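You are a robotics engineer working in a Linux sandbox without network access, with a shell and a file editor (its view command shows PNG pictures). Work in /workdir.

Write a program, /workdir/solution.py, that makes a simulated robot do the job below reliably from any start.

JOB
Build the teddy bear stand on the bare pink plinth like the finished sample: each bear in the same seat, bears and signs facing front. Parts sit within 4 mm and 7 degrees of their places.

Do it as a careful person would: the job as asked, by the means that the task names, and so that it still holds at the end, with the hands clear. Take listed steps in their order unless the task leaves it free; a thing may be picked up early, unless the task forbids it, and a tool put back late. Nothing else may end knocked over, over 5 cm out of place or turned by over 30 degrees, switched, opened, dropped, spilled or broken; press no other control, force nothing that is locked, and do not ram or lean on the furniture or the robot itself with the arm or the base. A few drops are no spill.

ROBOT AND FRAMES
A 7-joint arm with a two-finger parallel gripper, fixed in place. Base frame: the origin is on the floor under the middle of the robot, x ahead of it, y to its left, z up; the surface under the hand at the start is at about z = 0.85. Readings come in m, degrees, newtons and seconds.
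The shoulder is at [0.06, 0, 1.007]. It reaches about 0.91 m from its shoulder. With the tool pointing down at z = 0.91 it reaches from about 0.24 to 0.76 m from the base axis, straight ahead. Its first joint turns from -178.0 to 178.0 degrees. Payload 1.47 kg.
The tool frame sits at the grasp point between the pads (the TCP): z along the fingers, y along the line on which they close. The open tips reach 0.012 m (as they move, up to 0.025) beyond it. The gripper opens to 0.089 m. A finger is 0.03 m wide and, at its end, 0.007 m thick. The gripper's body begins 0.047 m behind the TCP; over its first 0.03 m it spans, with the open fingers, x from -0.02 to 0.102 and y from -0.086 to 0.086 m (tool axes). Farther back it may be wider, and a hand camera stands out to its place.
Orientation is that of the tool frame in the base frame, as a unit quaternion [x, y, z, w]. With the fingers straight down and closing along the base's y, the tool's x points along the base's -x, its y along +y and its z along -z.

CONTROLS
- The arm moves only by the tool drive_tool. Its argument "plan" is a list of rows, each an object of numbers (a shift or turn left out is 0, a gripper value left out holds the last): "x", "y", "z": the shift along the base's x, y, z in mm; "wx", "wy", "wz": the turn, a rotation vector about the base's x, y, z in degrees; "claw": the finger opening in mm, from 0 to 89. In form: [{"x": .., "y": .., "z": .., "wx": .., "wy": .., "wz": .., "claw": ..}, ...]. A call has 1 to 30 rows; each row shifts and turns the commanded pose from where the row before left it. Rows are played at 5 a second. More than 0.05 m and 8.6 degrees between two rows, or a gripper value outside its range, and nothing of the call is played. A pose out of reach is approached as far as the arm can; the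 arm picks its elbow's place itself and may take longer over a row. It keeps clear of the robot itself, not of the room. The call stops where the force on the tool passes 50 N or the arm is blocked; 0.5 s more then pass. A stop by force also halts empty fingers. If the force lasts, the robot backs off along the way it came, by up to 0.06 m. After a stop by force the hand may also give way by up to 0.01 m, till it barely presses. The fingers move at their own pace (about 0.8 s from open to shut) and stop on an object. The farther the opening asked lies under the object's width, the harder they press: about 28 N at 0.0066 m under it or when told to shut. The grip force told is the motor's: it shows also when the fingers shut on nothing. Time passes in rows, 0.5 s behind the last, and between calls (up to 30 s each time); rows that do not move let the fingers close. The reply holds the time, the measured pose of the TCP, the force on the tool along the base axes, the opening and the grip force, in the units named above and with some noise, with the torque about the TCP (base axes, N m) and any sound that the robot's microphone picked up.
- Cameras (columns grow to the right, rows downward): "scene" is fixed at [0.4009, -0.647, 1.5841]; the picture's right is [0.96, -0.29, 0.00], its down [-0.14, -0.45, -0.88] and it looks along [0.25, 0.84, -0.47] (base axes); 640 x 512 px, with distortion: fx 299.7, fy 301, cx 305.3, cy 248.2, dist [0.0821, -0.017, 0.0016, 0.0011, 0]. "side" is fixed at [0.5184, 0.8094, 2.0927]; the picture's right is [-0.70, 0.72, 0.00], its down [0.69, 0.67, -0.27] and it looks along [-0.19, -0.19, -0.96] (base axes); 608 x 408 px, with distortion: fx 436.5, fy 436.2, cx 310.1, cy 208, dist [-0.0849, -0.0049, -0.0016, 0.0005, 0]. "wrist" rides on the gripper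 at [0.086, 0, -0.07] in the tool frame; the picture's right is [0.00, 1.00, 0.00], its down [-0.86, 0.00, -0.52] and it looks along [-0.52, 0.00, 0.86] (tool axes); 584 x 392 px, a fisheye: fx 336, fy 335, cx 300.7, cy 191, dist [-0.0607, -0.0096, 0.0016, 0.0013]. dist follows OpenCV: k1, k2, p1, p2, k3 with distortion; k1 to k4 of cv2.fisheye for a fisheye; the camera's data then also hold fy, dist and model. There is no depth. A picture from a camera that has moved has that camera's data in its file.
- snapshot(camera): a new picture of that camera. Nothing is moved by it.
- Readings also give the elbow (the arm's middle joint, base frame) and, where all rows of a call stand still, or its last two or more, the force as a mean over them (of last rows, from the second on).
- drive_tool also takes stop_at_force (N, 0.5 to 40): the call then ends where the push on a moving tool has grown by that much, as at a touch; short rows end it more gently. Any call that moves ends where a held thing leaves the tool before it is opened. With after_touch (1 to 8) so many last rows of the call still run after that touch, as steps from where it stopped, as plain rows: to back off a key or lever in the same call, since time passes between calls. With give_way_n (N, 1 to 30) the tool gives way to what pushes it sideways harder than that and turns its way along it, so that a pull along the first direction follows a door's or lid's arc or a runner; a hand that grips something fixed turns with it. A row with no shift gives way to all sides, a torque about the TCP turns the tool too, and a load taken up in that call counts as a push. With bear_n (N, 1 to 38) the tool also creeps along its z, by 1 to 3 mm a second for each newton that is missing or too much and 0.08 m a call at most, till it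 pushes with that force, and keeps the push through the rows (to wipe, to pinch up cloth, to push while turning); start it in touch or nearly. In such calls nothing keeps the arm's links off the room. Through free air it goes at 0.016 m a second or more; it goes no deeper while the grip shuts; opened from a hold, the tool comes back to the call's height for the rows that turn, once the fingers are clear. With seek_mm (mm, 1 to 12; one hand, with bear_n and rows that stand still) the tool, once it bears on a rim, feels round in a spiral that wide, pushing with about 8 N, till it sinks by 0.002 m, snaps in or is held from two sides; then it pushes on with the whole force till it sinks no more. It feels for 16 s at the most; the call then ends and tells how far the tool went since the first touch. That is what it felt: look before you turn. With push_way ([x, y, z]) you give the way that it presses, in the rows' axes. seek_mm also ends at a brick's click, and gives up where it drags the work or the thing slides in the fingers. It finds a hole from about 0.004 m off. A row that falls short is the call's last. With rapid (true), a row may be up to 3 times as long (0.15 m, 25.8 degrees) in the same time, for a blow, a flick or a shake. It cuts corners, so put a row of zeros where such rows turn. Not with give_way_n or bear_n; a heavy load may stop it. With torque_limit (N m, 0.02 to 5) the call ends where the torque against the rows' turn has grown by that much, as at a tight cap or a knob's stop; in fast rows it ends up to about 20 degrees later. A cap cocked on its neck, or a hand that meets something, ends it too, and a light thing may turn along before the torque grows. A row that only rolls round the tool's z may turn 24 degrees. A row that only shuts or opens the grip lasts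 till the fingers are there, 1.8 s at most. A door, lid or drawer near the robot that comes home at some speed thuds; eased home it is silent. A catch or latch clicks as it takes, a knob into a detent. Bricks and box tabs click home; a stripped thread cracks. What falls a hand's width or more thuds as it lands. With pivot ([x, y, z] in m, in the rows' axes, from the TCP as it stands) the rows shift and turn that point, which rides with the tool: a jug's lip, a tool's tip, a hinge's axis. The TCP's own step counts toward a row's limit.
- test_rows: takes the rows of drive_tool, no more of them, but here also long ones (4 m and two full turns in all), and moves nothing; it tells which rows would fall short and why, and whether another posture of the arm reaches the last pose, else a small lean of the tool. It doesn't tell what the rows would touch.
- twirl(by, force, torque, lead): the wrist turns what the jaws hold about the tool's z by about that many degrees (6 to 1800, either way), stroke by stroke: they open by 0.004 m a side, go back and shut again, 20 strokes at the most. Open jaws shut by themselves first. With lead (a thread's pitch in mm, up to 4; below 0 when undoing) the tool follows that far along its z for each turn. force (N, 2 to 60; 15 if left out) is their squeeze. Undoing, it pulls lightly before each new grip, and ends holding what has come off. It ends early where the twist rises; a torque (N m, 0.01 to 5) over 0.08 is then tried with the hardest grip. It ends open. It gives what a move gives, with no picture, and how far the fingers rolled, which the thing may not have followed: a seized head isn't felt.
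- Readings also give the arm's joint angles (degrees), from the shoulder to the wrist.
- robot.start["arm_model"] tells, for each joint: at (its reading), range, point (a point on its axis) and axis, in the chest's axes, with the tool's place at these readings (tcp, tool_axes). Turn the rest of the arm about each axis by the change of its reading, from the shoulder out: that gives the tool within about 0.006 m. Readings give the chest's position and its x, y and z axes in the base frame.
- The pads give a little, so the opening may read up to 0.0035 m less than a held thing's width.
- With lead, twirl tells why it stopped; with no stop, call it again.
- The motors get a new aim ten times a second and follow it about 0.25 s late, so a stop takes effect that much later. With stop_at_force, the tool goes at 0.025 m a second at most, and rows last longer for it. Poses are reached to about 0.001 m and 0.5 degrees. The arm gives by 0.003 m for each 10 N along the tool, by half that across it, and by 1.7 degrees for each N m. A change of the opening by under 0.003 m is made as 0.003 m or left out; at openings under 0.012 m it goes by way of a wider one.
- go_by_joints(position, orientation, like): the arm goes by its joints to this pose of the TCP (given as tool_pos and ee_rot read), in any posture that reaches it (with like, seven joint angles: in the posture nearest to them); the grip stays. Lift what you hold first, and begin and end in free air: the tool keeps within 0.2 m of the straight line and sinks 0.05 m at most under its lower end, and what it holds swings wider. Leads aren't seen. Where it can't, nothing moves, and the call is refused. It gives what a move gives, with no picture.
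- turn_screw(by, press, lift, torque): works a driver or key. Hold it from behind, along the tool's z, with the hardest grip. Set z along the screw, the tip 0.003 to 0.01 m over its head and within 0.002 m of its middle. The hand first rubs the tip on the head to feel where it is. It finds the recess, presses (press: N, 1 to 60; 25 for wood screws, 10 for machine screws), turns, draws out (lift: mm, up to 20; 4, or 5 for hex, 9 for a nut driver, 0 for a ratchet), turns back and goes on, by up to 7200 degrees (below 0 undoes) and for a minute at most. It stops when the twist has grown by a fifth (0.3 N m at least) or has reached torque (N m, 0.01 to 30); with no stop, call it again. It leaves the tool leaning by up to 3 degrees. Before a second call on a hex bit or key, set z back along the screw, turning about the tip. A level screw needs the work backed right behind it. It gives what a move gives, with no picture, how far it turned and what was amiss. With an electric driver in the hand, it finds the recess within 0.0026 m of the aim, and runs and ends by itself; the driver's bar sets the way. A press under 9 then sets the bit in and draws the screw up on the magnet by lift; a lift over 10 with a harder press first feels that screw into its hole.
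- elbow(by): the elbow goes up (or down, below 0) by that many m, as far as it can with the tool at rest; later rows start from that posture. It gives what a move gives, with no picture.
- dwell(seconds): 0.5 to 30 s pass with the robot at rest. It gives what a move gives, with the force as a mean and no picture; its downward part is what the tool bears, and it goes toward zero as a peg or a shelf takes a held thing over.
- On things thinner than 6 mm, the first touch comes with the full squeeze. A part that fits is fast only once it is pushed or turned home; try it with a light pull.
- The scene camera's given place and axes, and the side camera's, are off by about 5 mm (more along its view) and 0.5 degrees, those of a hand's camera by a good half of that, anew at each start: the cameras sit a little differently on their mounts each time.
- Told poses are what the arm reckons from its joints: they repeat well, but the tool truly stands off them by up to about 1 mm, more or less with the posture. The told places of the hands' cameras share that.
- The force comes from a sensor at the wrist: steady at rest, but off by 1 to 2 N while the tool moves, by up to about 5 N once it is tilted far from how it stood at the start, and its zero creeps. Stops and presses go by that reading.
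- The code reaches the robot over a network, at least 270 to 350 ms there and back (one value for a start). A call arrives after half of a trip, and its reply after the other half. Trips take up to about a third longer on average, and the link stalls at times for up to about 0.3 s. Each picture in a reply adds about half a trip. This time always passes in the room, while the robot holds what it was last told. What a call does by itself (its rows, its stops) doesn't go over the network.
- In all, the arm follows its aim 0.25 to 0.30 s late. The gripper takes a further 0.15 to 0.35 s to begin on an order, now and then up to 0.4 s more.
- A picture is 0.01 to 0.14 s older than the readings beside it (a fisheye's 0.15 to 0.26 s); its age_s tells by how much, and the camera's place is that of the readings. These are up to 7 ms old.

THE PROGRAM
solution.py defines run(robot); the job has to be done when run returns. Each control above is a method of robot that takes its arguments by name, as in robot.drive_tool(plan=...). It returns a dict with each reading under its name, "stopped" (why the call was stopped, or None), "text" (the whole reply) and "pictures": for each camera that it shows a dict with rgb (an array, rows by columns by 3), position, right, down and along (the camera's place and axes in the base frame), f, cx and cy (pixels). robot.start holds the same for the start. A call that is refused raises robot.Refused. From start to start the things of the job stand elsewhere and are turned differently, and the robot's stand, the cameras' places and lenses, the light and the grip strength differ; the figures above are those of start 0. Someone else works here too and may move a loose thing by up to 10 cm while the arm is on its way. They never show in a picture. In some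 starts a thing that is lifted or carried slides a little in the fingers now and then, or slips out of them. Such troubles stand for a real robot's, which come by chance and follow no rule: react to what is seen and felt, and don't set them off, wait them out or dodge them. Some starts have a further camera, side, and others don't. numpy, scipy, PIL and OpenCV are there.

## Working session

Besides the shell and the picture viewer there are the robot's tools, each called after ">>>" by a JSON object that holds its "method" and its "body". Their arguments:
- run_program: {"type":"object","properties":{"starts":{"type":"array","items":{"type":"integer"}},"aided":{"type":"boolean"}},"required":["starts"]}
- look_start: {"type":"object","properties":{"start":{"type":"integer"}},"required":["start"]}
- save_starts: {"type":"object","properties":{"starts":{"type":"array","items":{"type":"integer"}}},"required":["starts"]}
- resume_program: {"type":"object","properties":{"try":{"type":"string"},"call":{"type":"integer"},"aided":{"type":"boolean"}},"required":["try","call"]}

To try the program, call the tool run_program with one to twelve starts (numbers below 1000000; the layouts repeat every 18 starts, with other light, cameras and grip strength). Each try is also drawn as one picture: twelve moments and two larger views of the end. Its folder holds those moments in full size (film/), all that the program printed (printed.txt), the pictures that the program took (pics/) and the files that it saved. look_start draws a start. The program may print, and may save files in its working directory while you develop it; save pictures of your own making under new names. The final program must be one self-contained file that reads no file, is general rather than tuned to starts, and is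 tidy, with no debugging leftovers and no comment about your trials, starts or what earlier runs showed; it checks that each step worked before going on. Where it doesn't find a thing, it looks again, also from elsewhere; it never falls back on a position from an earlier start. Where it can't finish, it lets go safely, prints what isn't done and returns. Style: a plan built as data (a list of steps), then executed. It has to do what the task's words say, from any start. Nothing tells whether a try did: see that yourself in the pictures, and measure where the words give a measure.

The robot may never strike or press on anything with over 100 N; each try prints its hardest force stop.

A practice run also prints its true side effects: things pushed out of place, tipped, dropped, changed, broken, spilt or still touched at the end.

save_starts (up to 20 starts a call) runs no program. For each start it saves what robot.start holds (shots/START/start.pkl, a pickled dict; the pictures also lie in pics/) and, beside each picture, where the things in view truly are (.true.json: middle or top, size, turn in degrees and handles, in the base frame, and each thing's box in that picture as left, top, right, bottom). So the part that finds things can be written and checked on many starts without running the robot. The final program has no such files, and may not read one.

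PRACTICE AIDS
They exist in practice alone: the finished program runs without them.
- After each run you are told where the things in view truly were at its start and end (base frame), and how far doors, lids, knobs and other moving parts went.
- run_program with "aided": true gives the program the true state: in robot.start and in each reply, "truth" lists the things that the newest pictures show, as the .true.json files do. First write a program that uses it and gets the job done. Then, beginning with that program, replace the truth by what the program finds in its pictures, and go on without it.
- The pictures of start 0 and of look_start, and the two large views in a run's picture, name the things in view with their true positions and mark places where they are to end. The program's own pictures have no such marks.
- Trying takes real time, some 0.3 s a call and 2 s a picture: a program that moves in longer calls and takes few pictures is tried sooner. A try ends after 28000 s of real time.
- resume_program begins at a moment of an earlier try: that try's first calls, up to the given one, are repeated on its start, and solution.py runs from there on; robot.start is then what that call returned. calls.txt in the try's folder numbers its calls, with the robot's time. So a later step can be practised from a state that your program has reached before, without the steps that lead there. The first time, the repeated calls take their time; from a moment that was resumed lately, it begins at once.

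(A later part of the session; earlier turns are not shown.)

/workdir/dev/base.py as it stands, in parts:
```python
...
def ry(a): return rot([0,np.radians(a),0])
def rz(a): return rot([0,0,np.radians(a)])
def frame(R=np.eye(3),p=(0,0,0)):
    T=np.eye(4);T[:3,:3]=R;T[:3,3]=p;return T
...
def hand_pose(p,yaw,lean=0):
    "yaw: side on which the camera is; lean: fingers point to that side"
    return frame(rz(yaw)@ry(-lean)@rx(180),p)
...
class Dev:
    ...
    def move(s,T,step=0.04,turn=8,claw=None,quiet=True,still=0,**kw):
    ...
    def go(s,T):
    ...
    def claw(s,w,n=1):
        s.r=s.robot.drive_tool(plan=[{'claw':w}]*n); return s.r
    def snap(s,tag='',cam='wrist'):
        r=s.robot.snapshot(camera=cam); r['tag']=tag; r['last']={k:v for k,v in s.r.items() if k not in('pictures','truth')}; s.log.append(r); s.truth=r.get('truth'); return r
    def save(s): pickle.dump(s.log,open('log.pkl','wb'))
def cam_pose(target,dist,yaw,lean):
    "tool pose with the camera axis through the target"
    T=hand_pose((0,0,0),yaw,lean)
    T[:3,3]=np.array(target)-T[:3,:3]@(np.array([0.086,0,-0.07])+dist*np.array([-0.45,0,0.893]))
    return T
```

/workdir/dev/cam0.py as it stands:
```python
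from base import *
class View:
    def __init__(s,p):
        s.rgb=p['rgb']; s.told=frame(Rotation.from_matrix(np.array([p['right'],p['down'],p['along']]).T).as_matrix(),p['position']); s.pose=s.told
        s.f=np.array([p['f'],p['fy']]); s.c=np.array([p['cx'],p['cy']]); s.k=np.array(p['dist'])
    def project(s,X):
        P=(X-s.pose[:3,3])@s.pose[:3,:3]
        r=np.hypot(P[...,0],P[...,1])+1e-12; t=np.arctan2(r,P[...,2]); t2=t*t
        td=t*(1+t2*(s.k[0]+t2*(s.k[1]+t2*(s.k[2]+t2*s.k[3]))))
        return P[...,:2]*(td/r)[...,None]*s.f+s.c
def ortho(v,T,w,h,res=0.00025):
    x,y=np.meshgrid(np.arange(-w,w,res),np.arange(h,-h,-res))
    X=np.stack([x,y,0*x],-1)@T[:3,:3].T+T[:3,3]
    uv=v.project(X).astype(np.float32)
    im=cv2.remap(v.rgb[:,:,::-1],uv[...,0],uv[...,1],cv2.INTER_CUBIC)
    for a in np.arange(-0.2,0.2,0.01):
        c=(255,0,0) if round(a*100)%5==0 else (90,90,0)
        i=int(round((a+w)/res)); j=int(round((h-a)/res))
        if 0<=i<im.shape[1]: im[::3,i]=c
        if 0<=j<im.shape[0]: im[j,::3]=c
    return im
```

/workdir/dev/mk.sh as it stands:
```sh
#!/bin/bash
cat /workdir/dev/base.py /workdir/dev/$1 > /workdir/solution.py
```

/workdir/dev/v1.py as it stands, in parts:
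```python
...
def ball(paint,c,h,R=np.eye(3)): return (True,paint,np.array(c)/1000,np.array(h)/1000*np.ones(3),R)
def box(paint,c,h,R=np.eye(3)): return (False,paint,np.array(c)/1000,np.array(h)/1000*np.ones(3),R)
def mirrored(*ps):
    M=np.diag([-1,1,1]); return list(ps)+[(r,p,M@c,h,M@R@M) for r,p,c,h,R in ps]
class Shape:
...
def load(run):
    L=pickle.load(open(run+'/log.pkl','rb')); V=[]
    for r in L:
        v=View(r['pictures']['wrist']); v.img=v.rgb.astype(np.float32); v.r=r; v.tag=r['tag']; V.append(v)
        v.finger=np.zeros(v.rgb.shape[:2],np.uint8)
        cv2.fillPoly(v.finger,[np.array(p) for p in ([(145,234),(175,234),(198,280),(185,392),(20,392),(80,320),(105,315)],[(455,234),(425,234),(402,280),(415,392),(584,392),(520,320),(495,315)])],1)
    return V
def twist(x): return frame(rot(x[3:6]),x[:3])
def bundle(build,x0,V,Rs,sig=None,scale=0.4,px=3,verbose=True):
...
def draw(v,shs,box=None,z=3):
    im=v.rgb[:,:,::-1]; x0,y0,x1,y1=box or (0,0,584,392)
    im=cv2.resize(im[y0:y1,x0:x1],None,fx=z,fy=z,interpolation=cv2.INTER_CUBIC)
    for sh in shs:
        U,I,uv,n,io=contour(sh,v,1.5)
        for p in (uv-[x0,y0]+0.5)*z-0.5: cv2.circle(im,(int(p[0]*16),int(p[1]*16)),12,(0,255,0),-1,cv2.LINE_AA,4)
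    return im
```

View /tmp/m.png

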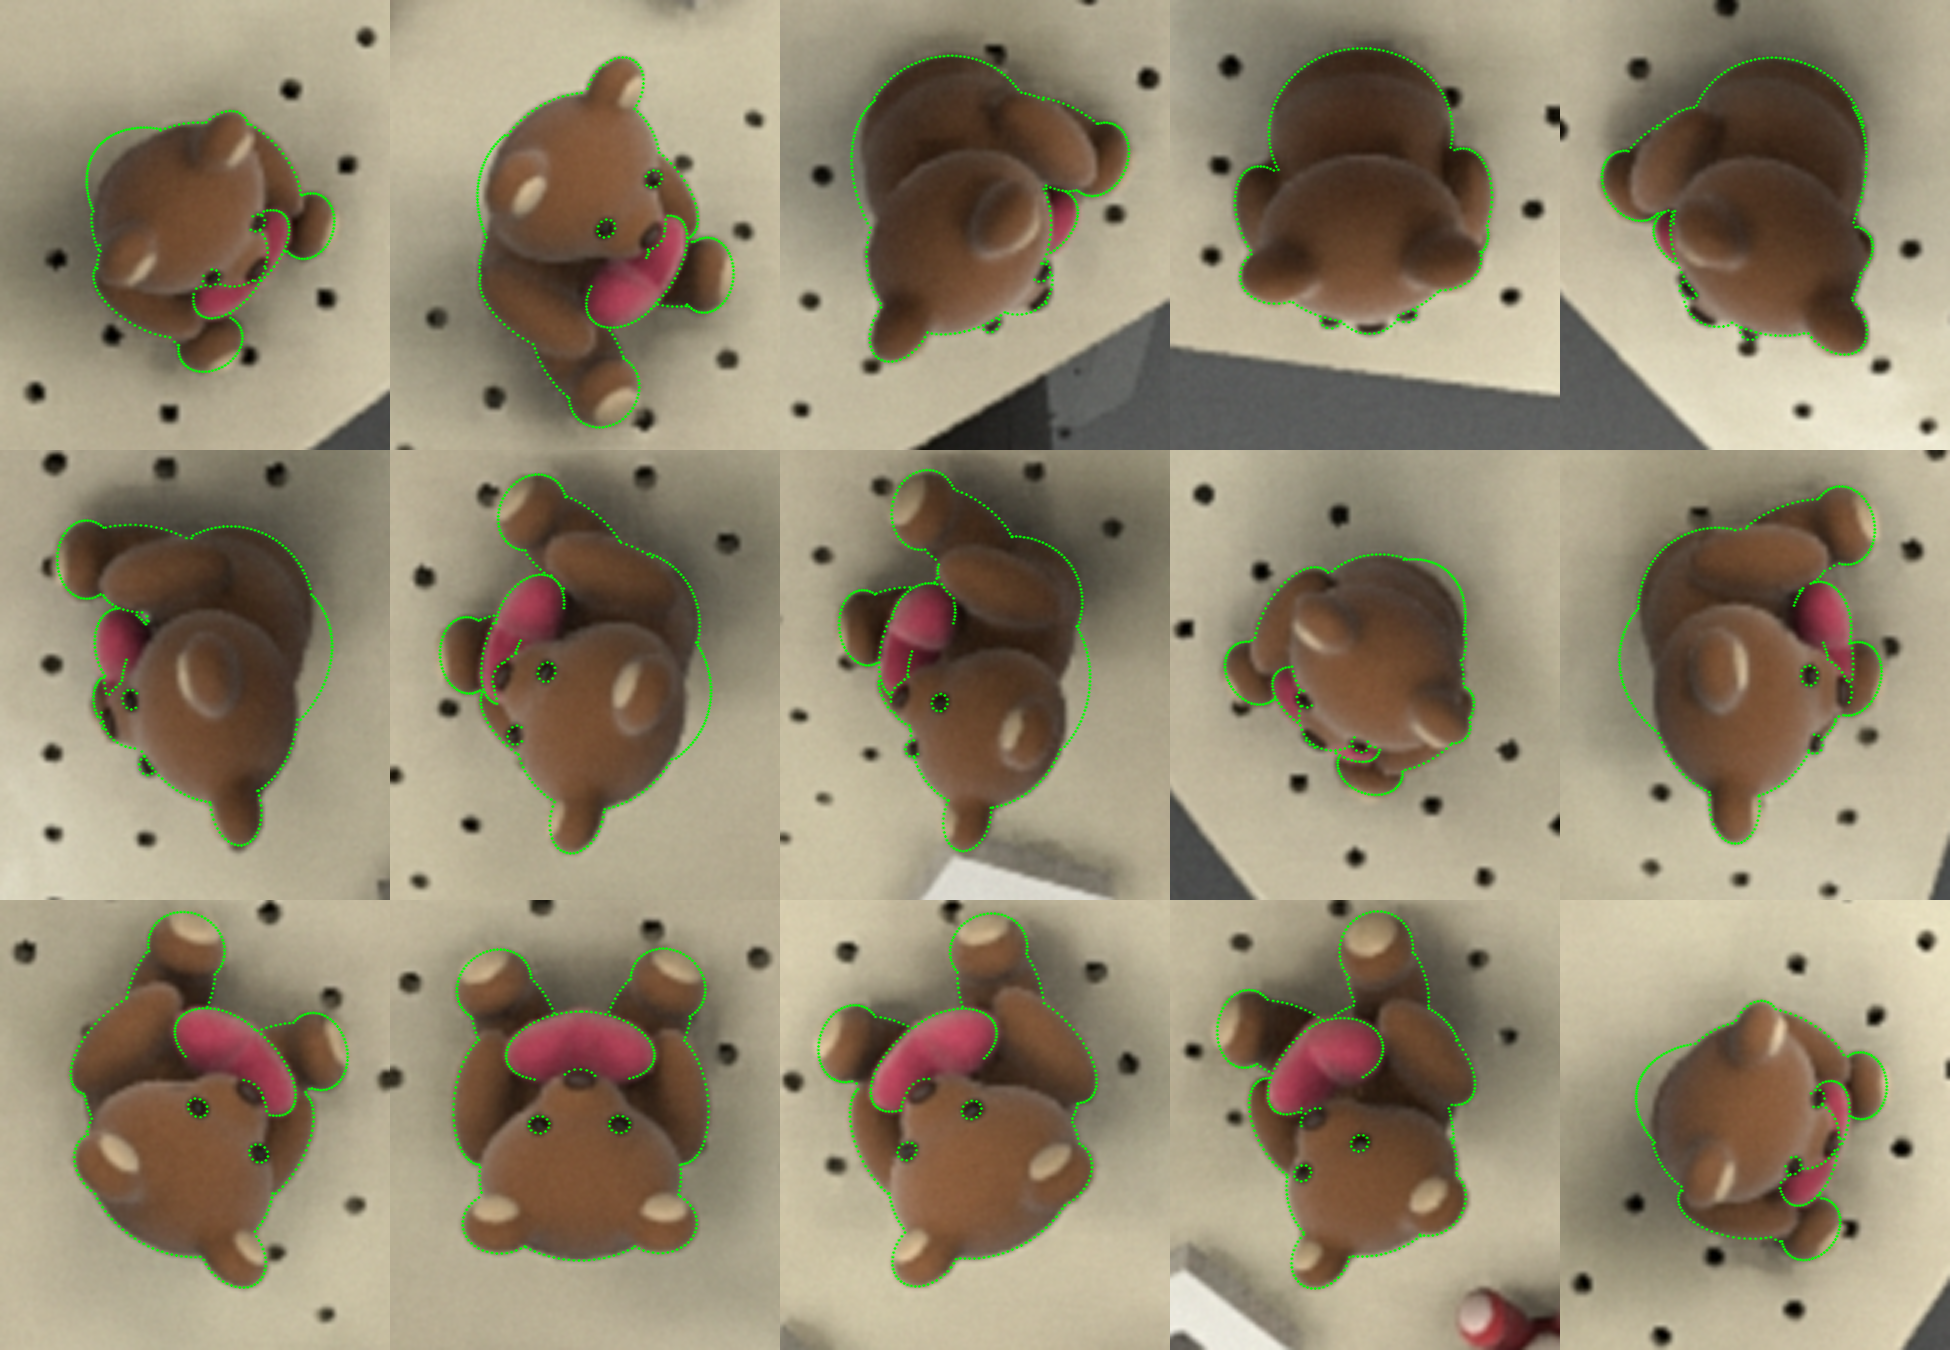

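```bash
cd /workdir; cat > dev/e2.py <<'E'
def tip(w): return 0.0591+np.sqrt(0.055**2-(w/2-0.009)**2)-0.150+0.061
def run(robot):
    d=Dev(robot); z=np.array([0,0,1.])
    def near(name,c): return min([t for t in d.truth if t['name']==name],key=lambda t:np.linalg.norm(np.array(t['centre'])-c))
    b=near('pocket bear',np.array([0.538,0.075,0.887]))
    for h,dy,yoff in [(48,0,3),(40,0,3),(20,0,0),(5,0,0),(45,90,0),(15,90,0),(45,45,3),(15,45,0)]:
        c=np.array(b['centre']); c[2]=0.85; yaw=b['yaw']
        c+=rz(yaw)[:,1]*yoff/1000
        P=hand_pose(c+z*(h/1000+0.024),yaw+90-dy,0); U=P.copy(); U[2,3]=1.0
        d.go(U); d.claw(80); d.move(P,still=1)
        d.snap('open')
        r=d.claw(0); r=d.claw(0,2); print('GRIP',h,dy,r['opening'],r['grasp_force'],r['ft_force'],r['tool_pos'])
        d.snap('shut'); print('   before',b); b=near('pocket bear',c); print('   shut  ',b)
        Q=P.copy(); Q[2,3]+=0.05; d.move(Q,still=1); r=robot.dwell(seconds=1); print('   lifted',r['opening'],r['ft_force'])
        d.snap('lift'); print('   lift  ',near('pocket bear',c))
        Q[2,3]-=0.04; d.move(Q); Q[2,3]-=0.013; r=d.move(Q,step=0.002,stop_at_force=3,quiet=False); print(r['text'] if h==48 else '')
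        d.claw(80); d.move(U); d.snap('after'); b=near('pocket bear',c); print('   after ',b)
    d.save()
E
dev/mk.sh e2.py
```

```text
(no output)
```

>>> {"method": "run_program", "body": {"starts": [0], "aided": true}}

```text
start 0: the program ran to its end; ended at 160 s after 120 calls; force stops 0; side effects: none; picture: runs/005_start0/film.png
truly, at the start (base frame, m): bear stand plinth middle [0.286, 0.435, 0.863], turned -49.0 degrees; short post middle [0.338, 0.719, 0.887], turned 58.0 degrees; short post middle [0.355, 0.565, 0.887], turned 158.0 degrees; tall post middle [0.092, 0.643, 0.92], turned -45.0 degrees; long step middle [0.028, 0.578, 0.856], turned -49.0 degrees; square step middle [0.674, 0.068, 0.856], turned 59.0 degrees; heart sign middle [0.169, 0.651, 0.936], turned -45.0 degrees; sale sign middle [0.101, 0.719, 0.943], turned -45.0 degrees; pocket bear middle [0.538, 0.075, 0.887], turned -31.0 degrees; pocket bear middle [0.572, 0.277, 0.887], turned -25.0 degrees; pocket bear middle [0.367, 0.237, 0.887], turned -29.0 degrees; pocket bear middle [0.627, 0.182, 0.887], turned -53.0 degrees; pocket bear middle [0.454, 0.196, 0.887], turned -79.0 degrees; pocket bear middle [0.507, 0.349, 0.887], turned -26.0 degrees; little teddy bear middle [0.539, 0.495, 0.907]; little teddy bear middle [0.671, 0.378, 0.907]
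truly, at the end (base frame, m): bear stand plinth middle [0.286, 0.435, 0.863], turned -49.0 degrees; short post middle [0.338, 0.719, 0.887], turned 58.0 degrees; short post middle [0.355, 0.565, 0.887], turned 158.0 degrees; tall post middle [0.092, 0.643, 0.92], turned -45.0 degrees; long step middle [0.028, 0.578, 0.856], turned -49.0 degrees; square step middle [0.674, 0.068, 0.856], turned 59.0 degrees; heart sign middle [0.169, 0.651, 0.936], turned -45.0 degrees; sale sign middle [0.101, 0.719, 0.943], turned -45.0 degrees; pocket bear middle [0.539, 0.073, 0.887], turned -27.0 degrees; pocket bear middle [0.572, 0.277, 0.887], turned -25.0 degrees; pocket bear middle [0.367, 0.237, 0.887], turned -29.0 degrees; pocket bear middle [0.627, 0.182, 0.887], turned -53.0 degrees; pocket bear middle [0.454, 0.196, 0.887], turned -79.0 degrees; pocket bear middle [0.507, 0.349, 0.887], turned -26.0 degrees; tester cap middle [0.785, 0.247, 0.951], turned -45.0 degrees; foundation tester bottle middle [0.785, 0.247, 0.897], turned -45.0 degrees
es on the row's line, as far along as the tool got [-0.2, 0.3, 0.4] 0.0446

   after  {'name': 'pocket bear', 'centre': [0.537, 0.073, 0.887], 'size': [0.056, 0.056, 0.073], 'yaw': -30.0, 'tilt': 0, 'foot_top_z': [0.85, 0.923]}
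go [  9.   2.   0. 110.   0.  69.  -6.] [18.8, 1.5, -9.9, 109.7, 0.2, 68.7, -6.3] [-0.7 -0.2  0.1] None 122.9
GRIP 45 45 0.0338 28.0 [0.1, 0.3, 0.4] [0.5383, 0.0754, 0.919]
   before {'name': 'pocket bear', 'centre': [0.537, 0.073, 0.887], 'size': [0.056, 0.056, 0.073], 'yaw': -30.0, 'tilt': 0, 'foot_top_z': [0.85, 0.923]}
   shut   {'name': 'pocket bear', 'centre': [0.537, 0.072, 0.887], 'size': [0.056, 0.056, 0.073], 'yaw': -30.0, 'tilt': 0, 'foot_top_z': [0.85, 0.923]}
   lifted 0.0338 [-0.3, 0.1, -0.3]
   lift   {'name': 'pocket bear', 'centre': [0.538, 0.073, 0.936], 'size': [0.056, 0.056, 0.073], 'yaw': -30.0, 'tilt': 0, 'foot_top_z': [0.9, 0.973]}
move err [0.1 0.1 3.5] [-0.07 -0.36 -0.05] [17.9, 5.6, -9.1, 118.6, 0.8, 55.6, -6.6] stopped in row 7: the force on the tool changed by as much as was asked; the commanded pose now lies on the row's line, as far along as the tool got [-0.2, 0.2, 0.2] 0.0338

   after  {'name': 'pocket bear', 'centre': [0.538, 0.073, 0.887], 'size': [0.056, 0.056, 0.073], 'yaw': -30.0, 'tilt': 0, 'foot_top_z': [0.85, 0.923]}
go [  9.   1.   0. 110.   0.  69.  -6.] [17.5, 1.6, -8.9, 109.7, 0.3, 68.7, -6.5] [ 0.5  0.1 -0.1] None 142.1
GRIP 15 45 0.0493 28.0 [-0.7, 0.3, 6.0] [0.5392, 0.0729, 0.8933]
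   before {'name': 'pocket bear', 'centre': [0.538, 0.073, 0.887], 'size': [0.056, 0.056, 0.073], 'yaw': -30.0, 'tilt': 0, 'foot_top_z': [0.85, 0.923]}
   shut   {'name': 'pocket bear', 'centre': [0.541, 0.074, 0.887], 'size': [0.056, 0.056, 0.073], 'yaw': -28.0, 'tilt': 3, 'foot_top_z': [0.849, 0.925]}
move err [-1.5 -0.1 -3.2] [ 0.1   0.13 -0.07] [16.8, 4.3, -8.3, 117.2, 0.8, 58.7, -6.8] None [0.0, 0.4, -0.5] 0.0493
   lifted 0.0493 [-0.1, 0.3, -0.7]
   lift   {'name': 'pocket bear', 'centre': [0.538, 0.074, 0.93], 'size': [0.056, 0.056, 0.073], 'yaw': -28.0, 'tilt': 3, 'foot_top_z': [0.892, 0.968]}
move err [ 0.1 -0.1  7.6] [ 0.08  0.24 -0.07] [16.5, 7.7, -8.1, 120.4, 1.5, 52.1, -7.3] stopped in row 5: the force on the tool changed by as much as was asked; the commanded pose now lies on the row's line, as far along as the tool got [-0.5, 0.3, 0.1] 0.0493

   after  {'name': 'pocket bear', 'centre': [0.539, 0.073, 0.887], 'size': [0.056, 0.056, 0.073], 'yaw': -27.0, 'tilt': 0, 'foot_top_z': [0.85, 0.923]}
```

```bash
cd /workdir; r=$(ls -d runs/* | tail -1); sed -e "s/'name': 'pocket bear', //; s/'size': \[0.056, 0.056, 0.073\], //" $r/printed.txt; python3 - <<E
import pickle,cv2,numpy as np
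L=pickle.load(open('$r/log.pkl','rb'))
ims=[r['pictures']['wrist']['rgb'][100:,110:490,::-1] for r in L[2::4]]
cv2.imwrite('/tmp/m.png',np.vstack([np.hstack(ims[i:i+4]) for i in range(0,8,4)]))
E
```

```text
go [  9.   2.   0. 109.   0.  69. -50.] [30.5, 2.0, -21.7, 109.4, 0.9, 68.8, -50.6] [-0.1 -0.7  0. ] None 2.4
GRIP 48 0 0.0432 26.6 [0.0, 0.1, 0.9] [0.5395, 0.0767, 0.9228]
   before {'centre': [0.538, 0.075, 0.887], 'yaw': -31.0, 'tilt': 0, 'foot_top_z': [0.85, 0.923]}
   shut   {'centre': [0.538, 0.074, 0.887], 'yaw': -31.0, 'tilt': 1, 'foot_top_z': [0.85, 0.924]}
   lifted 0.0432 [-0.2, 0.1, -0.1]
   lift   {'centre': [0.538, 0.076, 0.935], 'yaw': -31.0, 'tilt': 0, 'foot_top_z': [0.899, 0.972]}
move err [-0.  -0.5  3.6] [ 0.21 -0.14  0.49] [28.7, 6.0, -20.2, 117.9, 2.6, 56.5, -52.3] stopped in row 7: the force on the tool changed by as much as was asked; the commanded pose now lies on the row's line, as far along as the tool got [-0.2, 0.1, 0.8] 0.0432
clock: 17.5
tool_pos: [0.5395, 0.0771, 0.9226]
ee_rot: [0.868, 0.496, 0.002, -0.001]
ft_force: [-0.2, 0.1, 0.8]
torque: [-0.01, -0.05, 0.01]
opening: 0.0432
grasp_force: 26.1
joint angles: [28.7, 6.0, -20.2, 117.9, 2.6, 56.5, -52.3]
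elbow: [0.138, 0.0219, 1.2929]
joints allow a turn about the tool's z of: [230.0, -120.0]
chest position: [0.0001, -0.0, 1.0071]
chest axes: [[1.0, 0.0, 0.0], [0.0, 1.0, 0.0], [0.0, 0.0, 1.0]]
stopped in row 7: the force on the tool changed by as much as was asked; the commanded pose now lies on the row's line, as far along as the tool got
   after  {'centre': [0.538, 0.075, 0.887], 'yaw': -30.0, 'tilt': 0, 'foot_top_z': [0.85, 0.923]}
go [  9.   2.   0. 109.   0.  69. -51.] [28.4, 2.2, -19.6, 109.1, 0.9, 68.9, -51.4] [ 0.2 -0.1 -0.3] None 22.5
GRIP 40 0 0.0432 27.8 [-0.3, 0.0, 0.4] [0.539, 0.0775, 0.9143]
   before {'centre': [0.538, 0.075, 0.887], 'yaw': -30.0, 'tilt': 0, 'foot_top_z': [0.85, 0.923]}
   shut   {'centre': [0.538, 0.075, 0.887], 'yaw': -30.0, 'tilt': 0, 'foot_top_z': [0.85, 0.923]}
   lifted 0.0432 [0.0, -0.1, -0.4]
   lift   {'centre': [0.538, 0.075, 0.936], 'yaw': -30.0, 'tilt': 0, 'foot_top_z': [0.899, 0.973]}
move err [0.7 0.2 3.5] [0.1  0.06 0.41] [26.7, 6.7, -18.1, 118.2, 2.6, 55.5, -53.2] stopped in row 7: the force on the tool changed by as much as was asked; the commanded pose now lies on the row's line, as far along as the tool got [-0.6, -0.1, 0.7] 0.0432

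   after  {'centre': [0.539, 0.076, 0.887], 'yaw': -30.0, 'tilt': 0, 'foot_top_z': [0.85, 0.923]}
go [  9.   2.   0. 109.   0.  69. -51.] [26.5, 1.7, -17.6, 109.6, 0.4, 68.7, -51.2] [-0.2  0.1 -0.1] None 42.4
GRIP 20 0 0.054 27.7 [-0.2, 0.0, 0.1] [0.5391, 0.0759, 0.8946]
   before {'centre': [0.539, 0.076, 0.887], 'yaw': -30.0, 'tilt': 0, 'foot_top_z': [0.85, 0.923]}
   shut   {'centre': [0.539, 0.076, 0.887], 'yaw': -30.0, 'tilt': 0, 'foot_top_z': [0.85, 0.923]}
   lifted 0.054 [-0.1, 0.1, -0.3]
   lift   {'centre': [0.539, 0.075, 0.935], 'yaw': -30.0, 'tilt': 0, 'foot_top_z': [0.898, 0.972]}
move err [0.3 0.4 3.8] [ 0.11 -0.2  -0.1 ] [24.6, 7.9, -16.1, 120.3, 2.9, 52.0, -53.1] stopped in row 7: the force on the tool changed by as much as was asked; the commanded pose now lies on the row's line, as far along as the tool got [-0.4, -0.1, 0.4] 0.054

   after  {'centre': [0.539, 0.076, 0.887], 'yaw': -30.0, 'tilt': 0, 'foot_top_z': [0.85, 0.923]}
go [  9.   2.   0. 109.   0.  69. -51.] [24.3, 1.9, -15.5, 109.3, 0.6, 68.9, -51.4] [-0.4  0.3  0. ] None 61.9
GRIP 5 0 0.0536 27.3 [0.1, 0.1, 0.2] [0.5396, 0.0762, 0.8795]
   before {'centre': [0.539, 0.076, 0.887], 'yaw': -30.0, 'tilt': 0, 'foot_top_z': [0.85, 0.923]}
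   shut   {'centre': [0.54, 0.076, 0.887], 'yaw': -30.0, 'tilt': 0, 'foot_top_z': [0.85, 0.923]}
   lifted 0.0536 [0.1, -0.1, -0.4]
   lift   {'centre': [0.539, 0.076, 0.936], 'yaw': -30.0, 'tilt': 0, 'foot_top_z': [0.899, 0.972]}
move err [0.6 0.3 3.7] [-0.21  0.14  0.  ] [22.6, 9.4, -13.9, 121.0, 2.8, 50.1, -53.0] stopped in row 7: the force on the tool changed by as much as was asked; the commanded pose now lies on the row's line, as far along as the tool got [-0.6, -0.1, 0.4] 0.0536

   after  {'centre': [0.54, 0.076, 0.887], 'yaw': -30.0, 'tilt': 0, 'foot_top_z': [0.85, 0.923]}
go [  9.   2.   0. 109.   0.  69.  39.] [22.3, 2.1, -13.4, 109.1, 0.5, 69.0, 38.8] [-0.4  0.2 -0.2] None 83.6
GRIP 45 90 0.0364 27.6 [0.3, 0.2, 0.7] [0.5404, 0.0754, 0.9197]
   before {'centre': [0.54, 0.076, 0.887], 'yaw': -30.0, 'tilt': 0, 'foot_top_z': [0.85, 0.923]}
   shut   {'centre': [0.539, 0.074, 0.887], 'yaw': -30.0, 'tilt': 0, 'foot_top_z': [0.85, 0.923]}
   lifted 0.0364 [-0.2, 0.3, -0.5]
   lift   {'centre': [0.538, 0.075, 0.936], 'yaw': -30.0, 'tilt': 0, 'foot_top_z': [0.899, 0.972]}
move err [-0.4  0.1  3.8] [ 0.22 -0.06 -0.02] [21.2, 6.0, -12.6, 118.1, 1.7, 56.0, 37.7] stopped in row 7: the force on the tool changed by as much as was asked; the commanded pose now lies on the row's line, as far along as the tool got [-0.5, 0.2, 0.5] 0.0364

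   after  {'centre': [0.538, 0.075, 0.887], 'yaw': -29.0, 'tilt': 0, 'foot_top_z': [0.85, 0.923]}
go [  9.   2.   0. 110.   0.  69.  38.] [21.0, 1.5, -12.1, 109.7, 0.0, 68.8, 38.0] [-0.2 -0.4  0.2] None 103.3
GRIP 15 90 0.0446 27.4 [0.0, 0.9, 4.9] [0.5392, 0.0749, 0.8919]
   before {'centre': [0.538, 0.075, 0.887], 'yaw': -29.0, 'tilt': 0, 'foot_top_z': [0.85, 0.923]}
   shut   {'centre': [0.538, 0.072, 0.888], 'yaw': -30.0, 'tilt': 3, 'foot_top_z': [0.85, 0.926]}
move err [-0.7 -0.1 -2.6] [ 0.25  0.05 -0.07] [20.1, 4.5, -11.5, 117.0, 1.4, 58.8, 36.9] None [-0.2, 0.0, -0.1] 0.0446
   lifted 0.0446 [0.0, 0.3, -0.3]
   lift   {'centre': [0.536, 0.072, 0.932], 'yaw': -30.0, 'tilt': 3, 'foot_top_z': [0.894, 0.97]}
move err [0.5 0.5 5.8] [-0.19  0.17  0.04] [19.9, 8.1, -11.2, 120.3, 1.7, 52.0, 36.8] stopped in row 6: the force on the tool changed by as much as was asked; the commanded pose now lies on the row's line, as far along as the tool got [-0.2, 0.3, 0.4] 0.0446

   after  {'centre': [0.537, 0.073, 0.887], 'yaw': -30.0, 'tilt': 0, 'foot_top_z': [0.85, 0.923]}
go [  9.   2.   0. 110.   0.  69.  -6.] [18.8, 1.5, -9.9, 109.7, 0.2, 68.7, -6.3] [-0.7 -0.2  0.1] None 122.9
GRIP 45 45 0.0338 28.0 [0.1, 0.3, 0.4] [0.5383, 0.0754, 0.919]
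   before {'centre': [0.537, 0.073, 0.887], 'yaw': -30.0, 'tilt': 0, 'foot_top_z': [0.85, 0.923]}
   shut   {'centre': [0.537, 0.072, 0.887], 'yaw': -30.0, 'tilt': 0, 'foot_top_z': [0.85, 0.923]}
   lifted 0.0338 [-0.3, 0.1, -0.3]
   lift   {'centre': [0.538, 0.073, 0.936], 'yaw': -30.0, 'tilt': 0, 'foot_top_z': [0.9, 0.973]}
move err [0.1 0.1 3.5] [-0.07 -0.36 -0.05] [17.9, 5.6, -9.1, 118.6, 0.8, 55.6, -6.6] stopped in row 7: the force on the tool changed by as much as was asked; the commanded pose now lies on the row's line, as far along as the tool got [-0.2, 0.2, 0.2] 0.0338

   after  {'centre': [0.538, 0.073, 0.887], 'yaw': -30.0, 'tilt': 0, 'foot_top_z': [0.85, 0.923]}
go [  9.   1.   0. 110.   0.  69.  -6.] [17.5, 1.6, -8.9, 109.7, 0.3, 68.7, -6.5] [ 0.5  0.1 -0.1] None 142.1
GRIP 15 45 0.0493 28.0 [-0.7, 0.3, 6.0] [0.5392, 0.0729, 0.8933]
   before {'centre': [0.538, 0.073, 0.887], 'yaw': -30.0, 'tilt': 0, 'foot_top_z': [0.85, 0.923]}
   shut   {'centre': [0.541, 0.074, 0.887], 'yaw': -28.0, 'tilt': 3, 'foot_top_z': [0.849, 0.925]}
move err [-1.5 -0.1 -3.2] [ 0.1   0.13 -0.07] [16.8, 4.3, -8.3, 117.2, 0.8, 58.7, -6.8] None [0.0, 0.4, -0.5] 0.0493
   lifted 0.0493 [-0.1, 0.3, -0.7]
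   lift   {'centre': [0.538, 0.074, 0.93], 'yaw': -28.0, 'tilt': 3, 'foot_top_z': [0.892, 0.968]}
move err [ 0.1 -0.1  7.6] [ 0.08  0.24 -0.07] [16.5, 7.7, -8.1, 120.4, 1.5, 52.1, -7.3] stopped in row 5: the force on the tool changed by as much as was asked; the commanded pose now lies on the row's line, as far along as the tool got [-0.5, 0.3, 0.1] 0.0493

   after  {'centre': [0.539, 0.073, 0.887], 'yaw': -27.0, 'tilt': 0, 'foot_top_z': [0.85, 0.923]}
```

View /tmp/m.png

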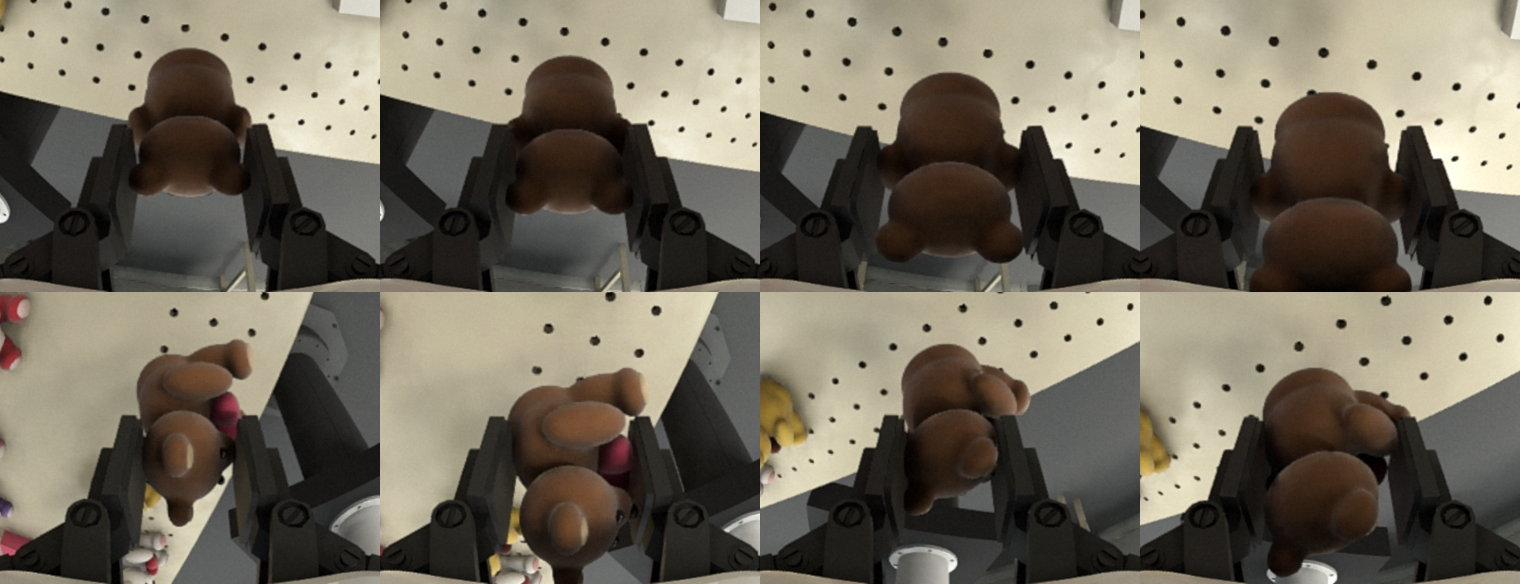

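```bash
cd /workdir; cat > dev/partfit.py <<'E'
from v1 import *
V=load('/workdir/runs/004_start0')[:17]+load('/workdir/runs/003_start0')[:0]; M=twist(np.load('/tmp/mount0.npy'))
L=pickle.load(open('/workdir/runs/003_start0/log.pkl','rb'))
for r in L: r['tag']=''
pickle.dump(L,open('/workdir/runs/003_start0/log.pkl','wb'))
V+=load('/workdir/runs/003_start0')
def post(H,p): return [box('red',(0,0,(H-p[2])/2),(p[0],p[0],(H-p[2])/2)),box('red',(0,0,H-p[2]/2),(p[1],p[1],p[2]/2))]
def P(x,z): return frame(rz(x[2]),(x[0],x[1],z))
def crop(v,sh,r=60,z=3):
    c=v.project(sh.c.mean(0)).astype(int); c=np.clip(c,r,[584-r,392-r]); return draw(v,[sh],(c[0]-r,c[1]-r,c[0]+r,c[1]+r),z)
rows=[]
def b(x): return [(Shape(post(74,x[3:]),P(x,.85)),[0,2,4,5,6,9,10,11,17,18,19])],M
x,_=bundle(b,[.355,.565,158,10,6,9],V,[3,2,2],px=1.5); print('short',x); rows.append([crop(V[i],b(x)[0][0][0],40,4)[:300,:300] for i in (2,4,5,18,17)])
def sale(p): return [box('white',(0,0,p[0]/2),(p[1],p[1],p[0]/2)),box('yellow',(0,0,(p[2]+p[3])/2),(p[4],p[5],(p[3]-p[2])/2))]
def b(x): return [(Shape(sale(x[3:]),P(x,.856)),[10,11,13,19,20,21,22])],M
x,_=bundle(b,[.101,.719,-45,116,6,112,174,27,2],V,[5,3,2,2],px=1.5); print('sale',x); rows.append([crop(V[i],b(x)[0][0][0],75,2) for i in (10,11,19,20,21)])
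def heart(p): return [box('white',(0,0,p[0]/2),(p[1],p[1],p[0]/2))]+mirrored(ball('red',(p[2],0,p[3]),(p[4],1.5,p[5]),ry(p[6])),ball('red',(p[7],0,p[8]),(p[9],1.5,p[10]),ry(p[11])))
def b(x): return [(Shape(heart(x[3:]),P(x,.856)),[10,11,13,19,20,21])],M
x0=np.array([.169,.651,-45,116,6,17,144,17,17,20,10,128,12,26,45])
x,_=bundle(b,x0,V,[5,3,2,2],px=1.5,sig=np.r_[.001,.001,1,3,.2,np.full(4,2),10,np.full(4,2),10]); print('heart',x.round(4)); rows.append([crop(V[i],b(x)[0][0][0],75,2) for i in (10,11,19,20,13)])
def lstep(p): return [box('',(0,0,5.9),(105,29,5.9)),box('white',(0,0,12),(p[0],p[1],.01))]+mirrored(box('hole',(p[2],0,12),(p[3],p[3],.03)),ball('dot',(p[4],0,12),(p[5],p[5],.1)))
def b(x): return [(Shape(lstep(x[3:]),P(x,.85)),[0,1,7,9,10,11,14,20,21])],M
x,_=bundle(b,[.028,.578,-49,105,29,85,7,38,25.5],V,[4,3,2,2],px=3); print('long',x); rows.append([crop(V[i],b(x)[0][0][0],75,2) for i in (7,10,11,20,21)])
def holder(p): return [box('wood',(0,0,12),(p[0],p[1],12))]+mirrored(box('hole',(p[2],p[3],24),(p[4],p[4],.03)))
def b(x): return [(Shape(holder(x[3:]),P(x,.85)),[0,7,9,10,11,14,19,20,21])],M
x,_=bundle(b,[.112,.662,-45,90,48,60,-28,11],V,[4,3,2,2],px=3); print('holder',x)
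def b(x): return [(Shape(post(129,x[3:]),P(x,.856))  ,[10,11,19,20,21,22])],M
x,_=bundle(b,[.092,.643,-45,10,6,9],V,[3,2,2],px=1.5); print('tall',x)
cv2.imwrite('/tmp/m.png',np.vstack([np.hstack(r) for r in rows]))
E
cd dev; python3 partfit.py | grep -v med
```

```text
Traceback (most recent call last):
  File "/workdir/dev/partfit.py", line 2, in <module>
    V=load('/workdir/runs/004_start0')[:17]+load('/workdir/runs/003_start0')[:0]; M=twist(np.load('/tmp/mount0.npy'))
                                            ~~~~^^^^^^^^^^^^^^^^^^^^^^^^^^^^
  File "/workdir/dev/v1.py", line 74, in load
    v=View(r['pictures']['wrist']); v.img=v.rgb.astype(np.float32); v.r=r; v.tag=r['tag']; V.append(v)
                                                                                 ~^^^^^^^
KeyError: 'tag'
```

View /tmp/m.png

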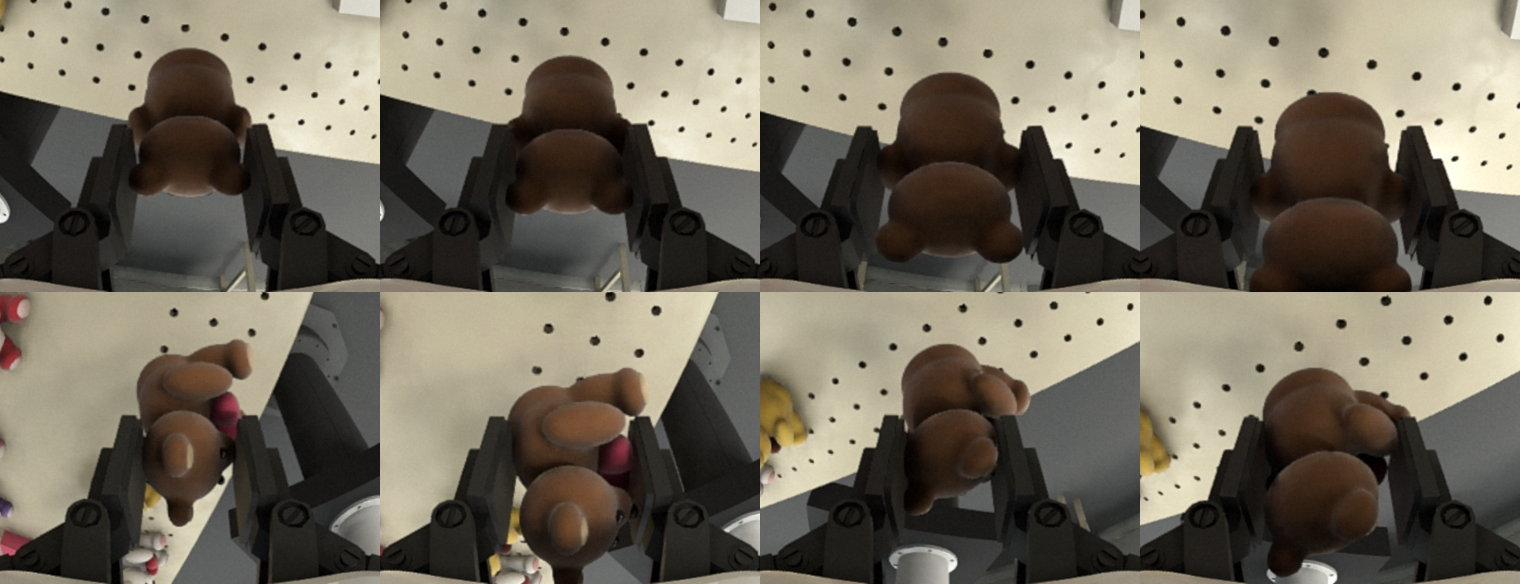

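```bash
cd /workdir/dev; sed -i "s/+load('\/workdir\/runs\/003_start0')\[:0\]//" partfit.py; python3 partfit.py | grep -v med
```

```text
short [  0.35487911   0.56571359 158.26443126   9.5063344    5.44412351
  11.19649059]
sale [ 1.00507370e-01  7.18965139e-01 -4.49050708e+01  1.14993396e+02
  5.73726417e+00  1.07493407e+02  1.74810863e+02  2.70242000e+01
  1.14063387e+00]
heart [  0.1682   0.6504 -45.0641 116.5822   5.6756  18.1135 143.7086  16.7722
  19.8006  18.6471  12.0624 128.1369  11.3045  27.5556  47.4828]
long [ 2.74267658e-02  5.77436100e-01 -4.85334439e+01  1.04925547e+02
  2.89610557e+01  8.49540009e+01  6.65571279e+00  3.79601061e+01
  2.58313105e+01]
holder [  0.11163859   0.66176848 -44.98933018  89.69558907  47.94717016
  59.98679934 -28.65904196  11.08390981]
tall [  0.09188877   0.64255363 -44.85289122   9.43938174   5.32645088
  11.09972686]
```

View /tmp/m.png

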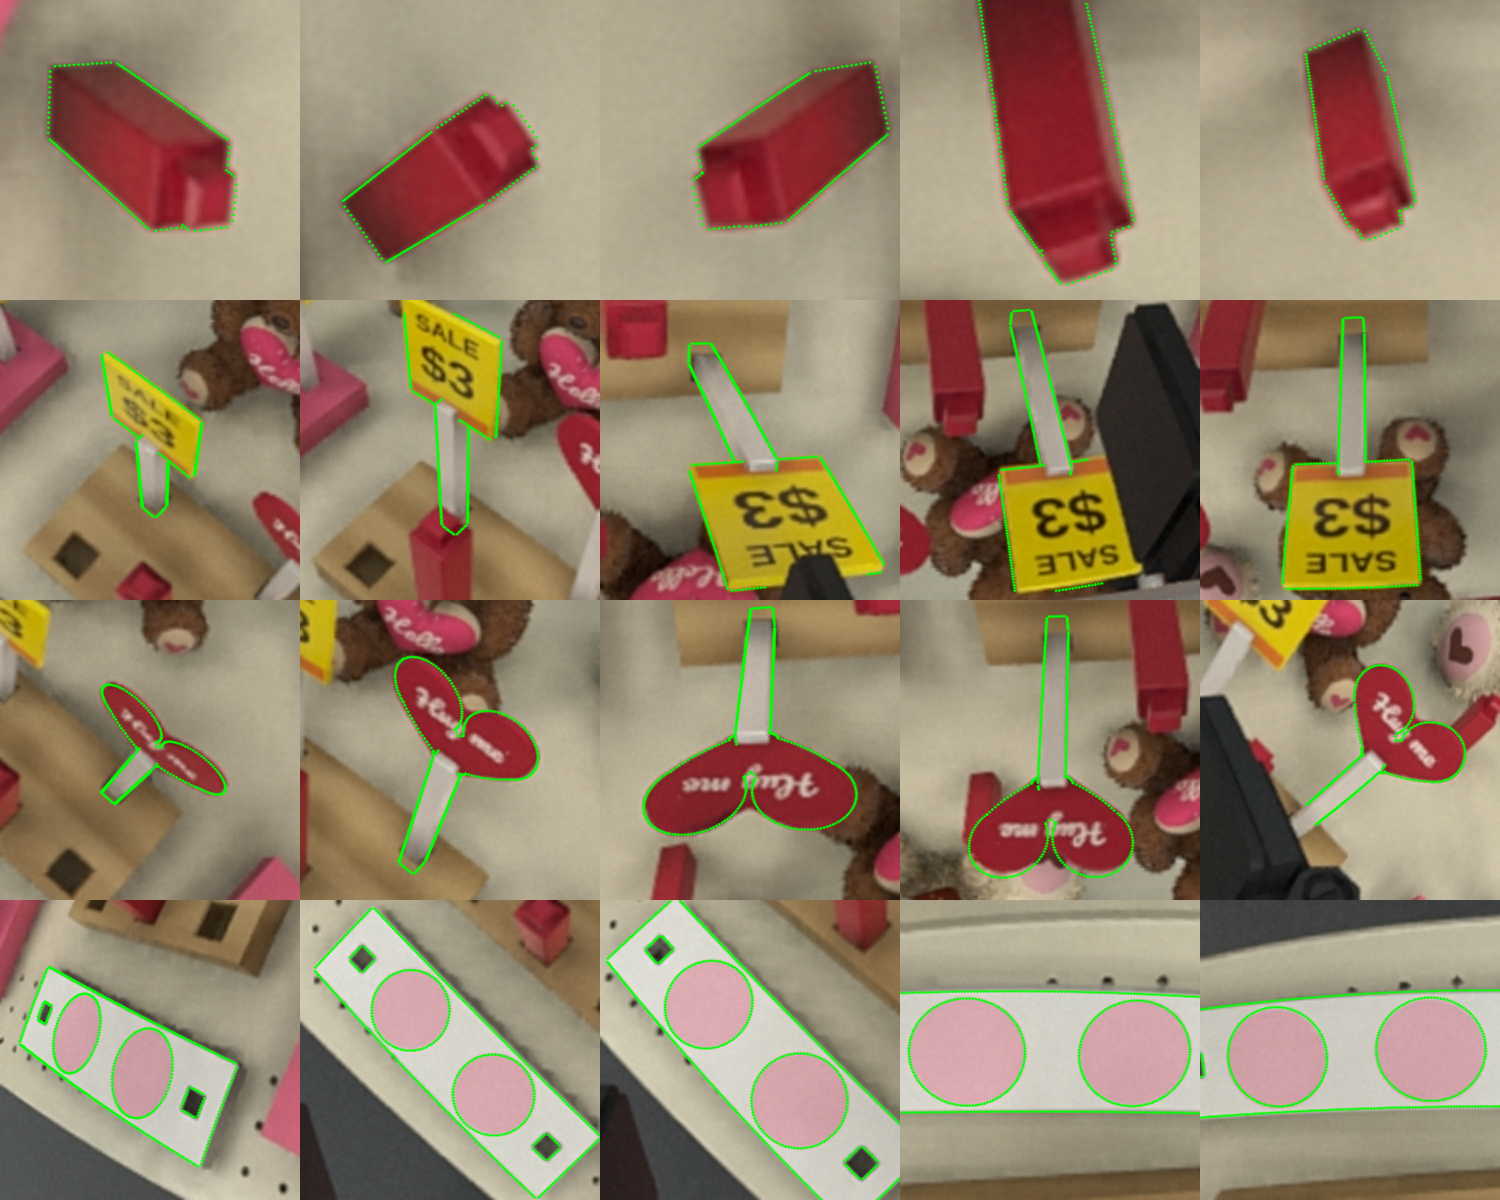

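```bash
cd /workdir; cat > dev/e3.py <<'E'
def tip(w): return 0.0591+np.sqrt(0.055**2-(w/2-0.009)**2)-0.150+0.061
def O(x,y,z,a): return frame(rz(a),(x,y,z))
def up(T,h): T=T.copy(); T[2,3]+=h; return T
def run(robot):
    d=Dev(robot)
    PL=O(0.28563,0.43498,0.85,-48.815)
    def near(name,c): return min([t for t in d.truth if t['name']==name],key=lambda t:np.linalg.norm(np.array(t['centre'])-c),default=None)
    def job(name,src,dst,G,w,depth,rise=0.06,high=1.08):
        P=src@G; Q=dst@G
        d.claw(w); 
        A=up(P,0.09); 
        if d.go(A) is None: 
            A=up(P,0.05); d.go(A)
        d.move(A,still=1); d.snap(name+' pre')
        d.move(P,step=0.02,still=1,stop_at_force=10); d.snap(name+' open')
        r=d.claw(0); print('GRIP',name,r['opening'],r['grasp_force'],r['ft_force'])
        d.move(up(P,rise),step=0.02,still=1,quiet=False); d.snap(name+' lift')
        B=up(P,rise); B[:2,3]=B[:2,3]-0.06*B[:2,3]/np.linalg.norm(B[:2,3]); B[2,3]=max(high,B[2,3]); d.move(B)
        C=up(Q,depth+0.03); C[2,3]=max(C[2,3],high); d.move(C)
        d.move(up(Q,depth+0.006)); d.move(up(Q,depth+0.006),still=1,quiet=False); d.snap(name+' hover'); print('  hover',near(name,Q[:3,3]))
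        r=d.move(up(Q,-0.008),step=0.003,stop_at_force=5,quiet=False)
        print('  seated dz',(d.T[:3,3]-Q[:3,3])*1000, r['ft_force'],r['torque'])
        d.snap(name+' in')
        d.claw(w); T=d.T; d.move(up(T,0.07),still=1); d.snap(name+' done'); print('  done',near(name,dst[:3,3]),dst[:3,3].round(4))
        T=d.T; T[2,3]=max(T[2,3],1.11); d.move(T)
    job('short post',O(0.35488,0.56571,0.85,68.26),PL@O(.085,.0035,.006,90),hand_pose((0,0,.058),0,15),45,0.02,high=1.0)
    job('short post',O(0.338,0.719,0.85,58),PL@O(-.085,.0035,.006,90),hand_pose((0,0,.058),0,25),45,0.02,high=1.0)
    job('long step',O(0.02743,0.57744,0.85,-48.53),PL@O(0,.0035,.069,0),hand_pose((0,0,.0235),180,0),72,0.011,high=1.03)
    job('tall post',O(0.09189,0.64255,0.856,45),PL@O(0,.0655,.006,90),hand_pose((0,0,.108),0,25),45,0.02,high=1.05)
    job('square step',O(0.674,0.068,0.85,-31),PL@O(0,.0655,.124,90),hand_pose((0,0,.0235),0,0),75,0.011,high=1.06)
    job('sale sign',O(0.1005,0.71897,0.856,-45),PL@O(.1,.0715,.006,0),hand_pose((0,0,.158),180,35),30,0.02,rise=0.03,high=1.12)
    job('heart sign',O(0.1682,0.6504,0.856,-45),PL@O(-.1,.0715,.006,0),hand_pose((0,0,.145),180,25),30,0.02,rise=0.03,high=1.1)
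    d.go(cam_pose(PL[:3,3]+[0,0,.05],0.4,60,50)); d.move(d.T,still=1); d.snap('end')
    d.save()
E
dev/mk.sh e3.py
```

```text
(no output)
```

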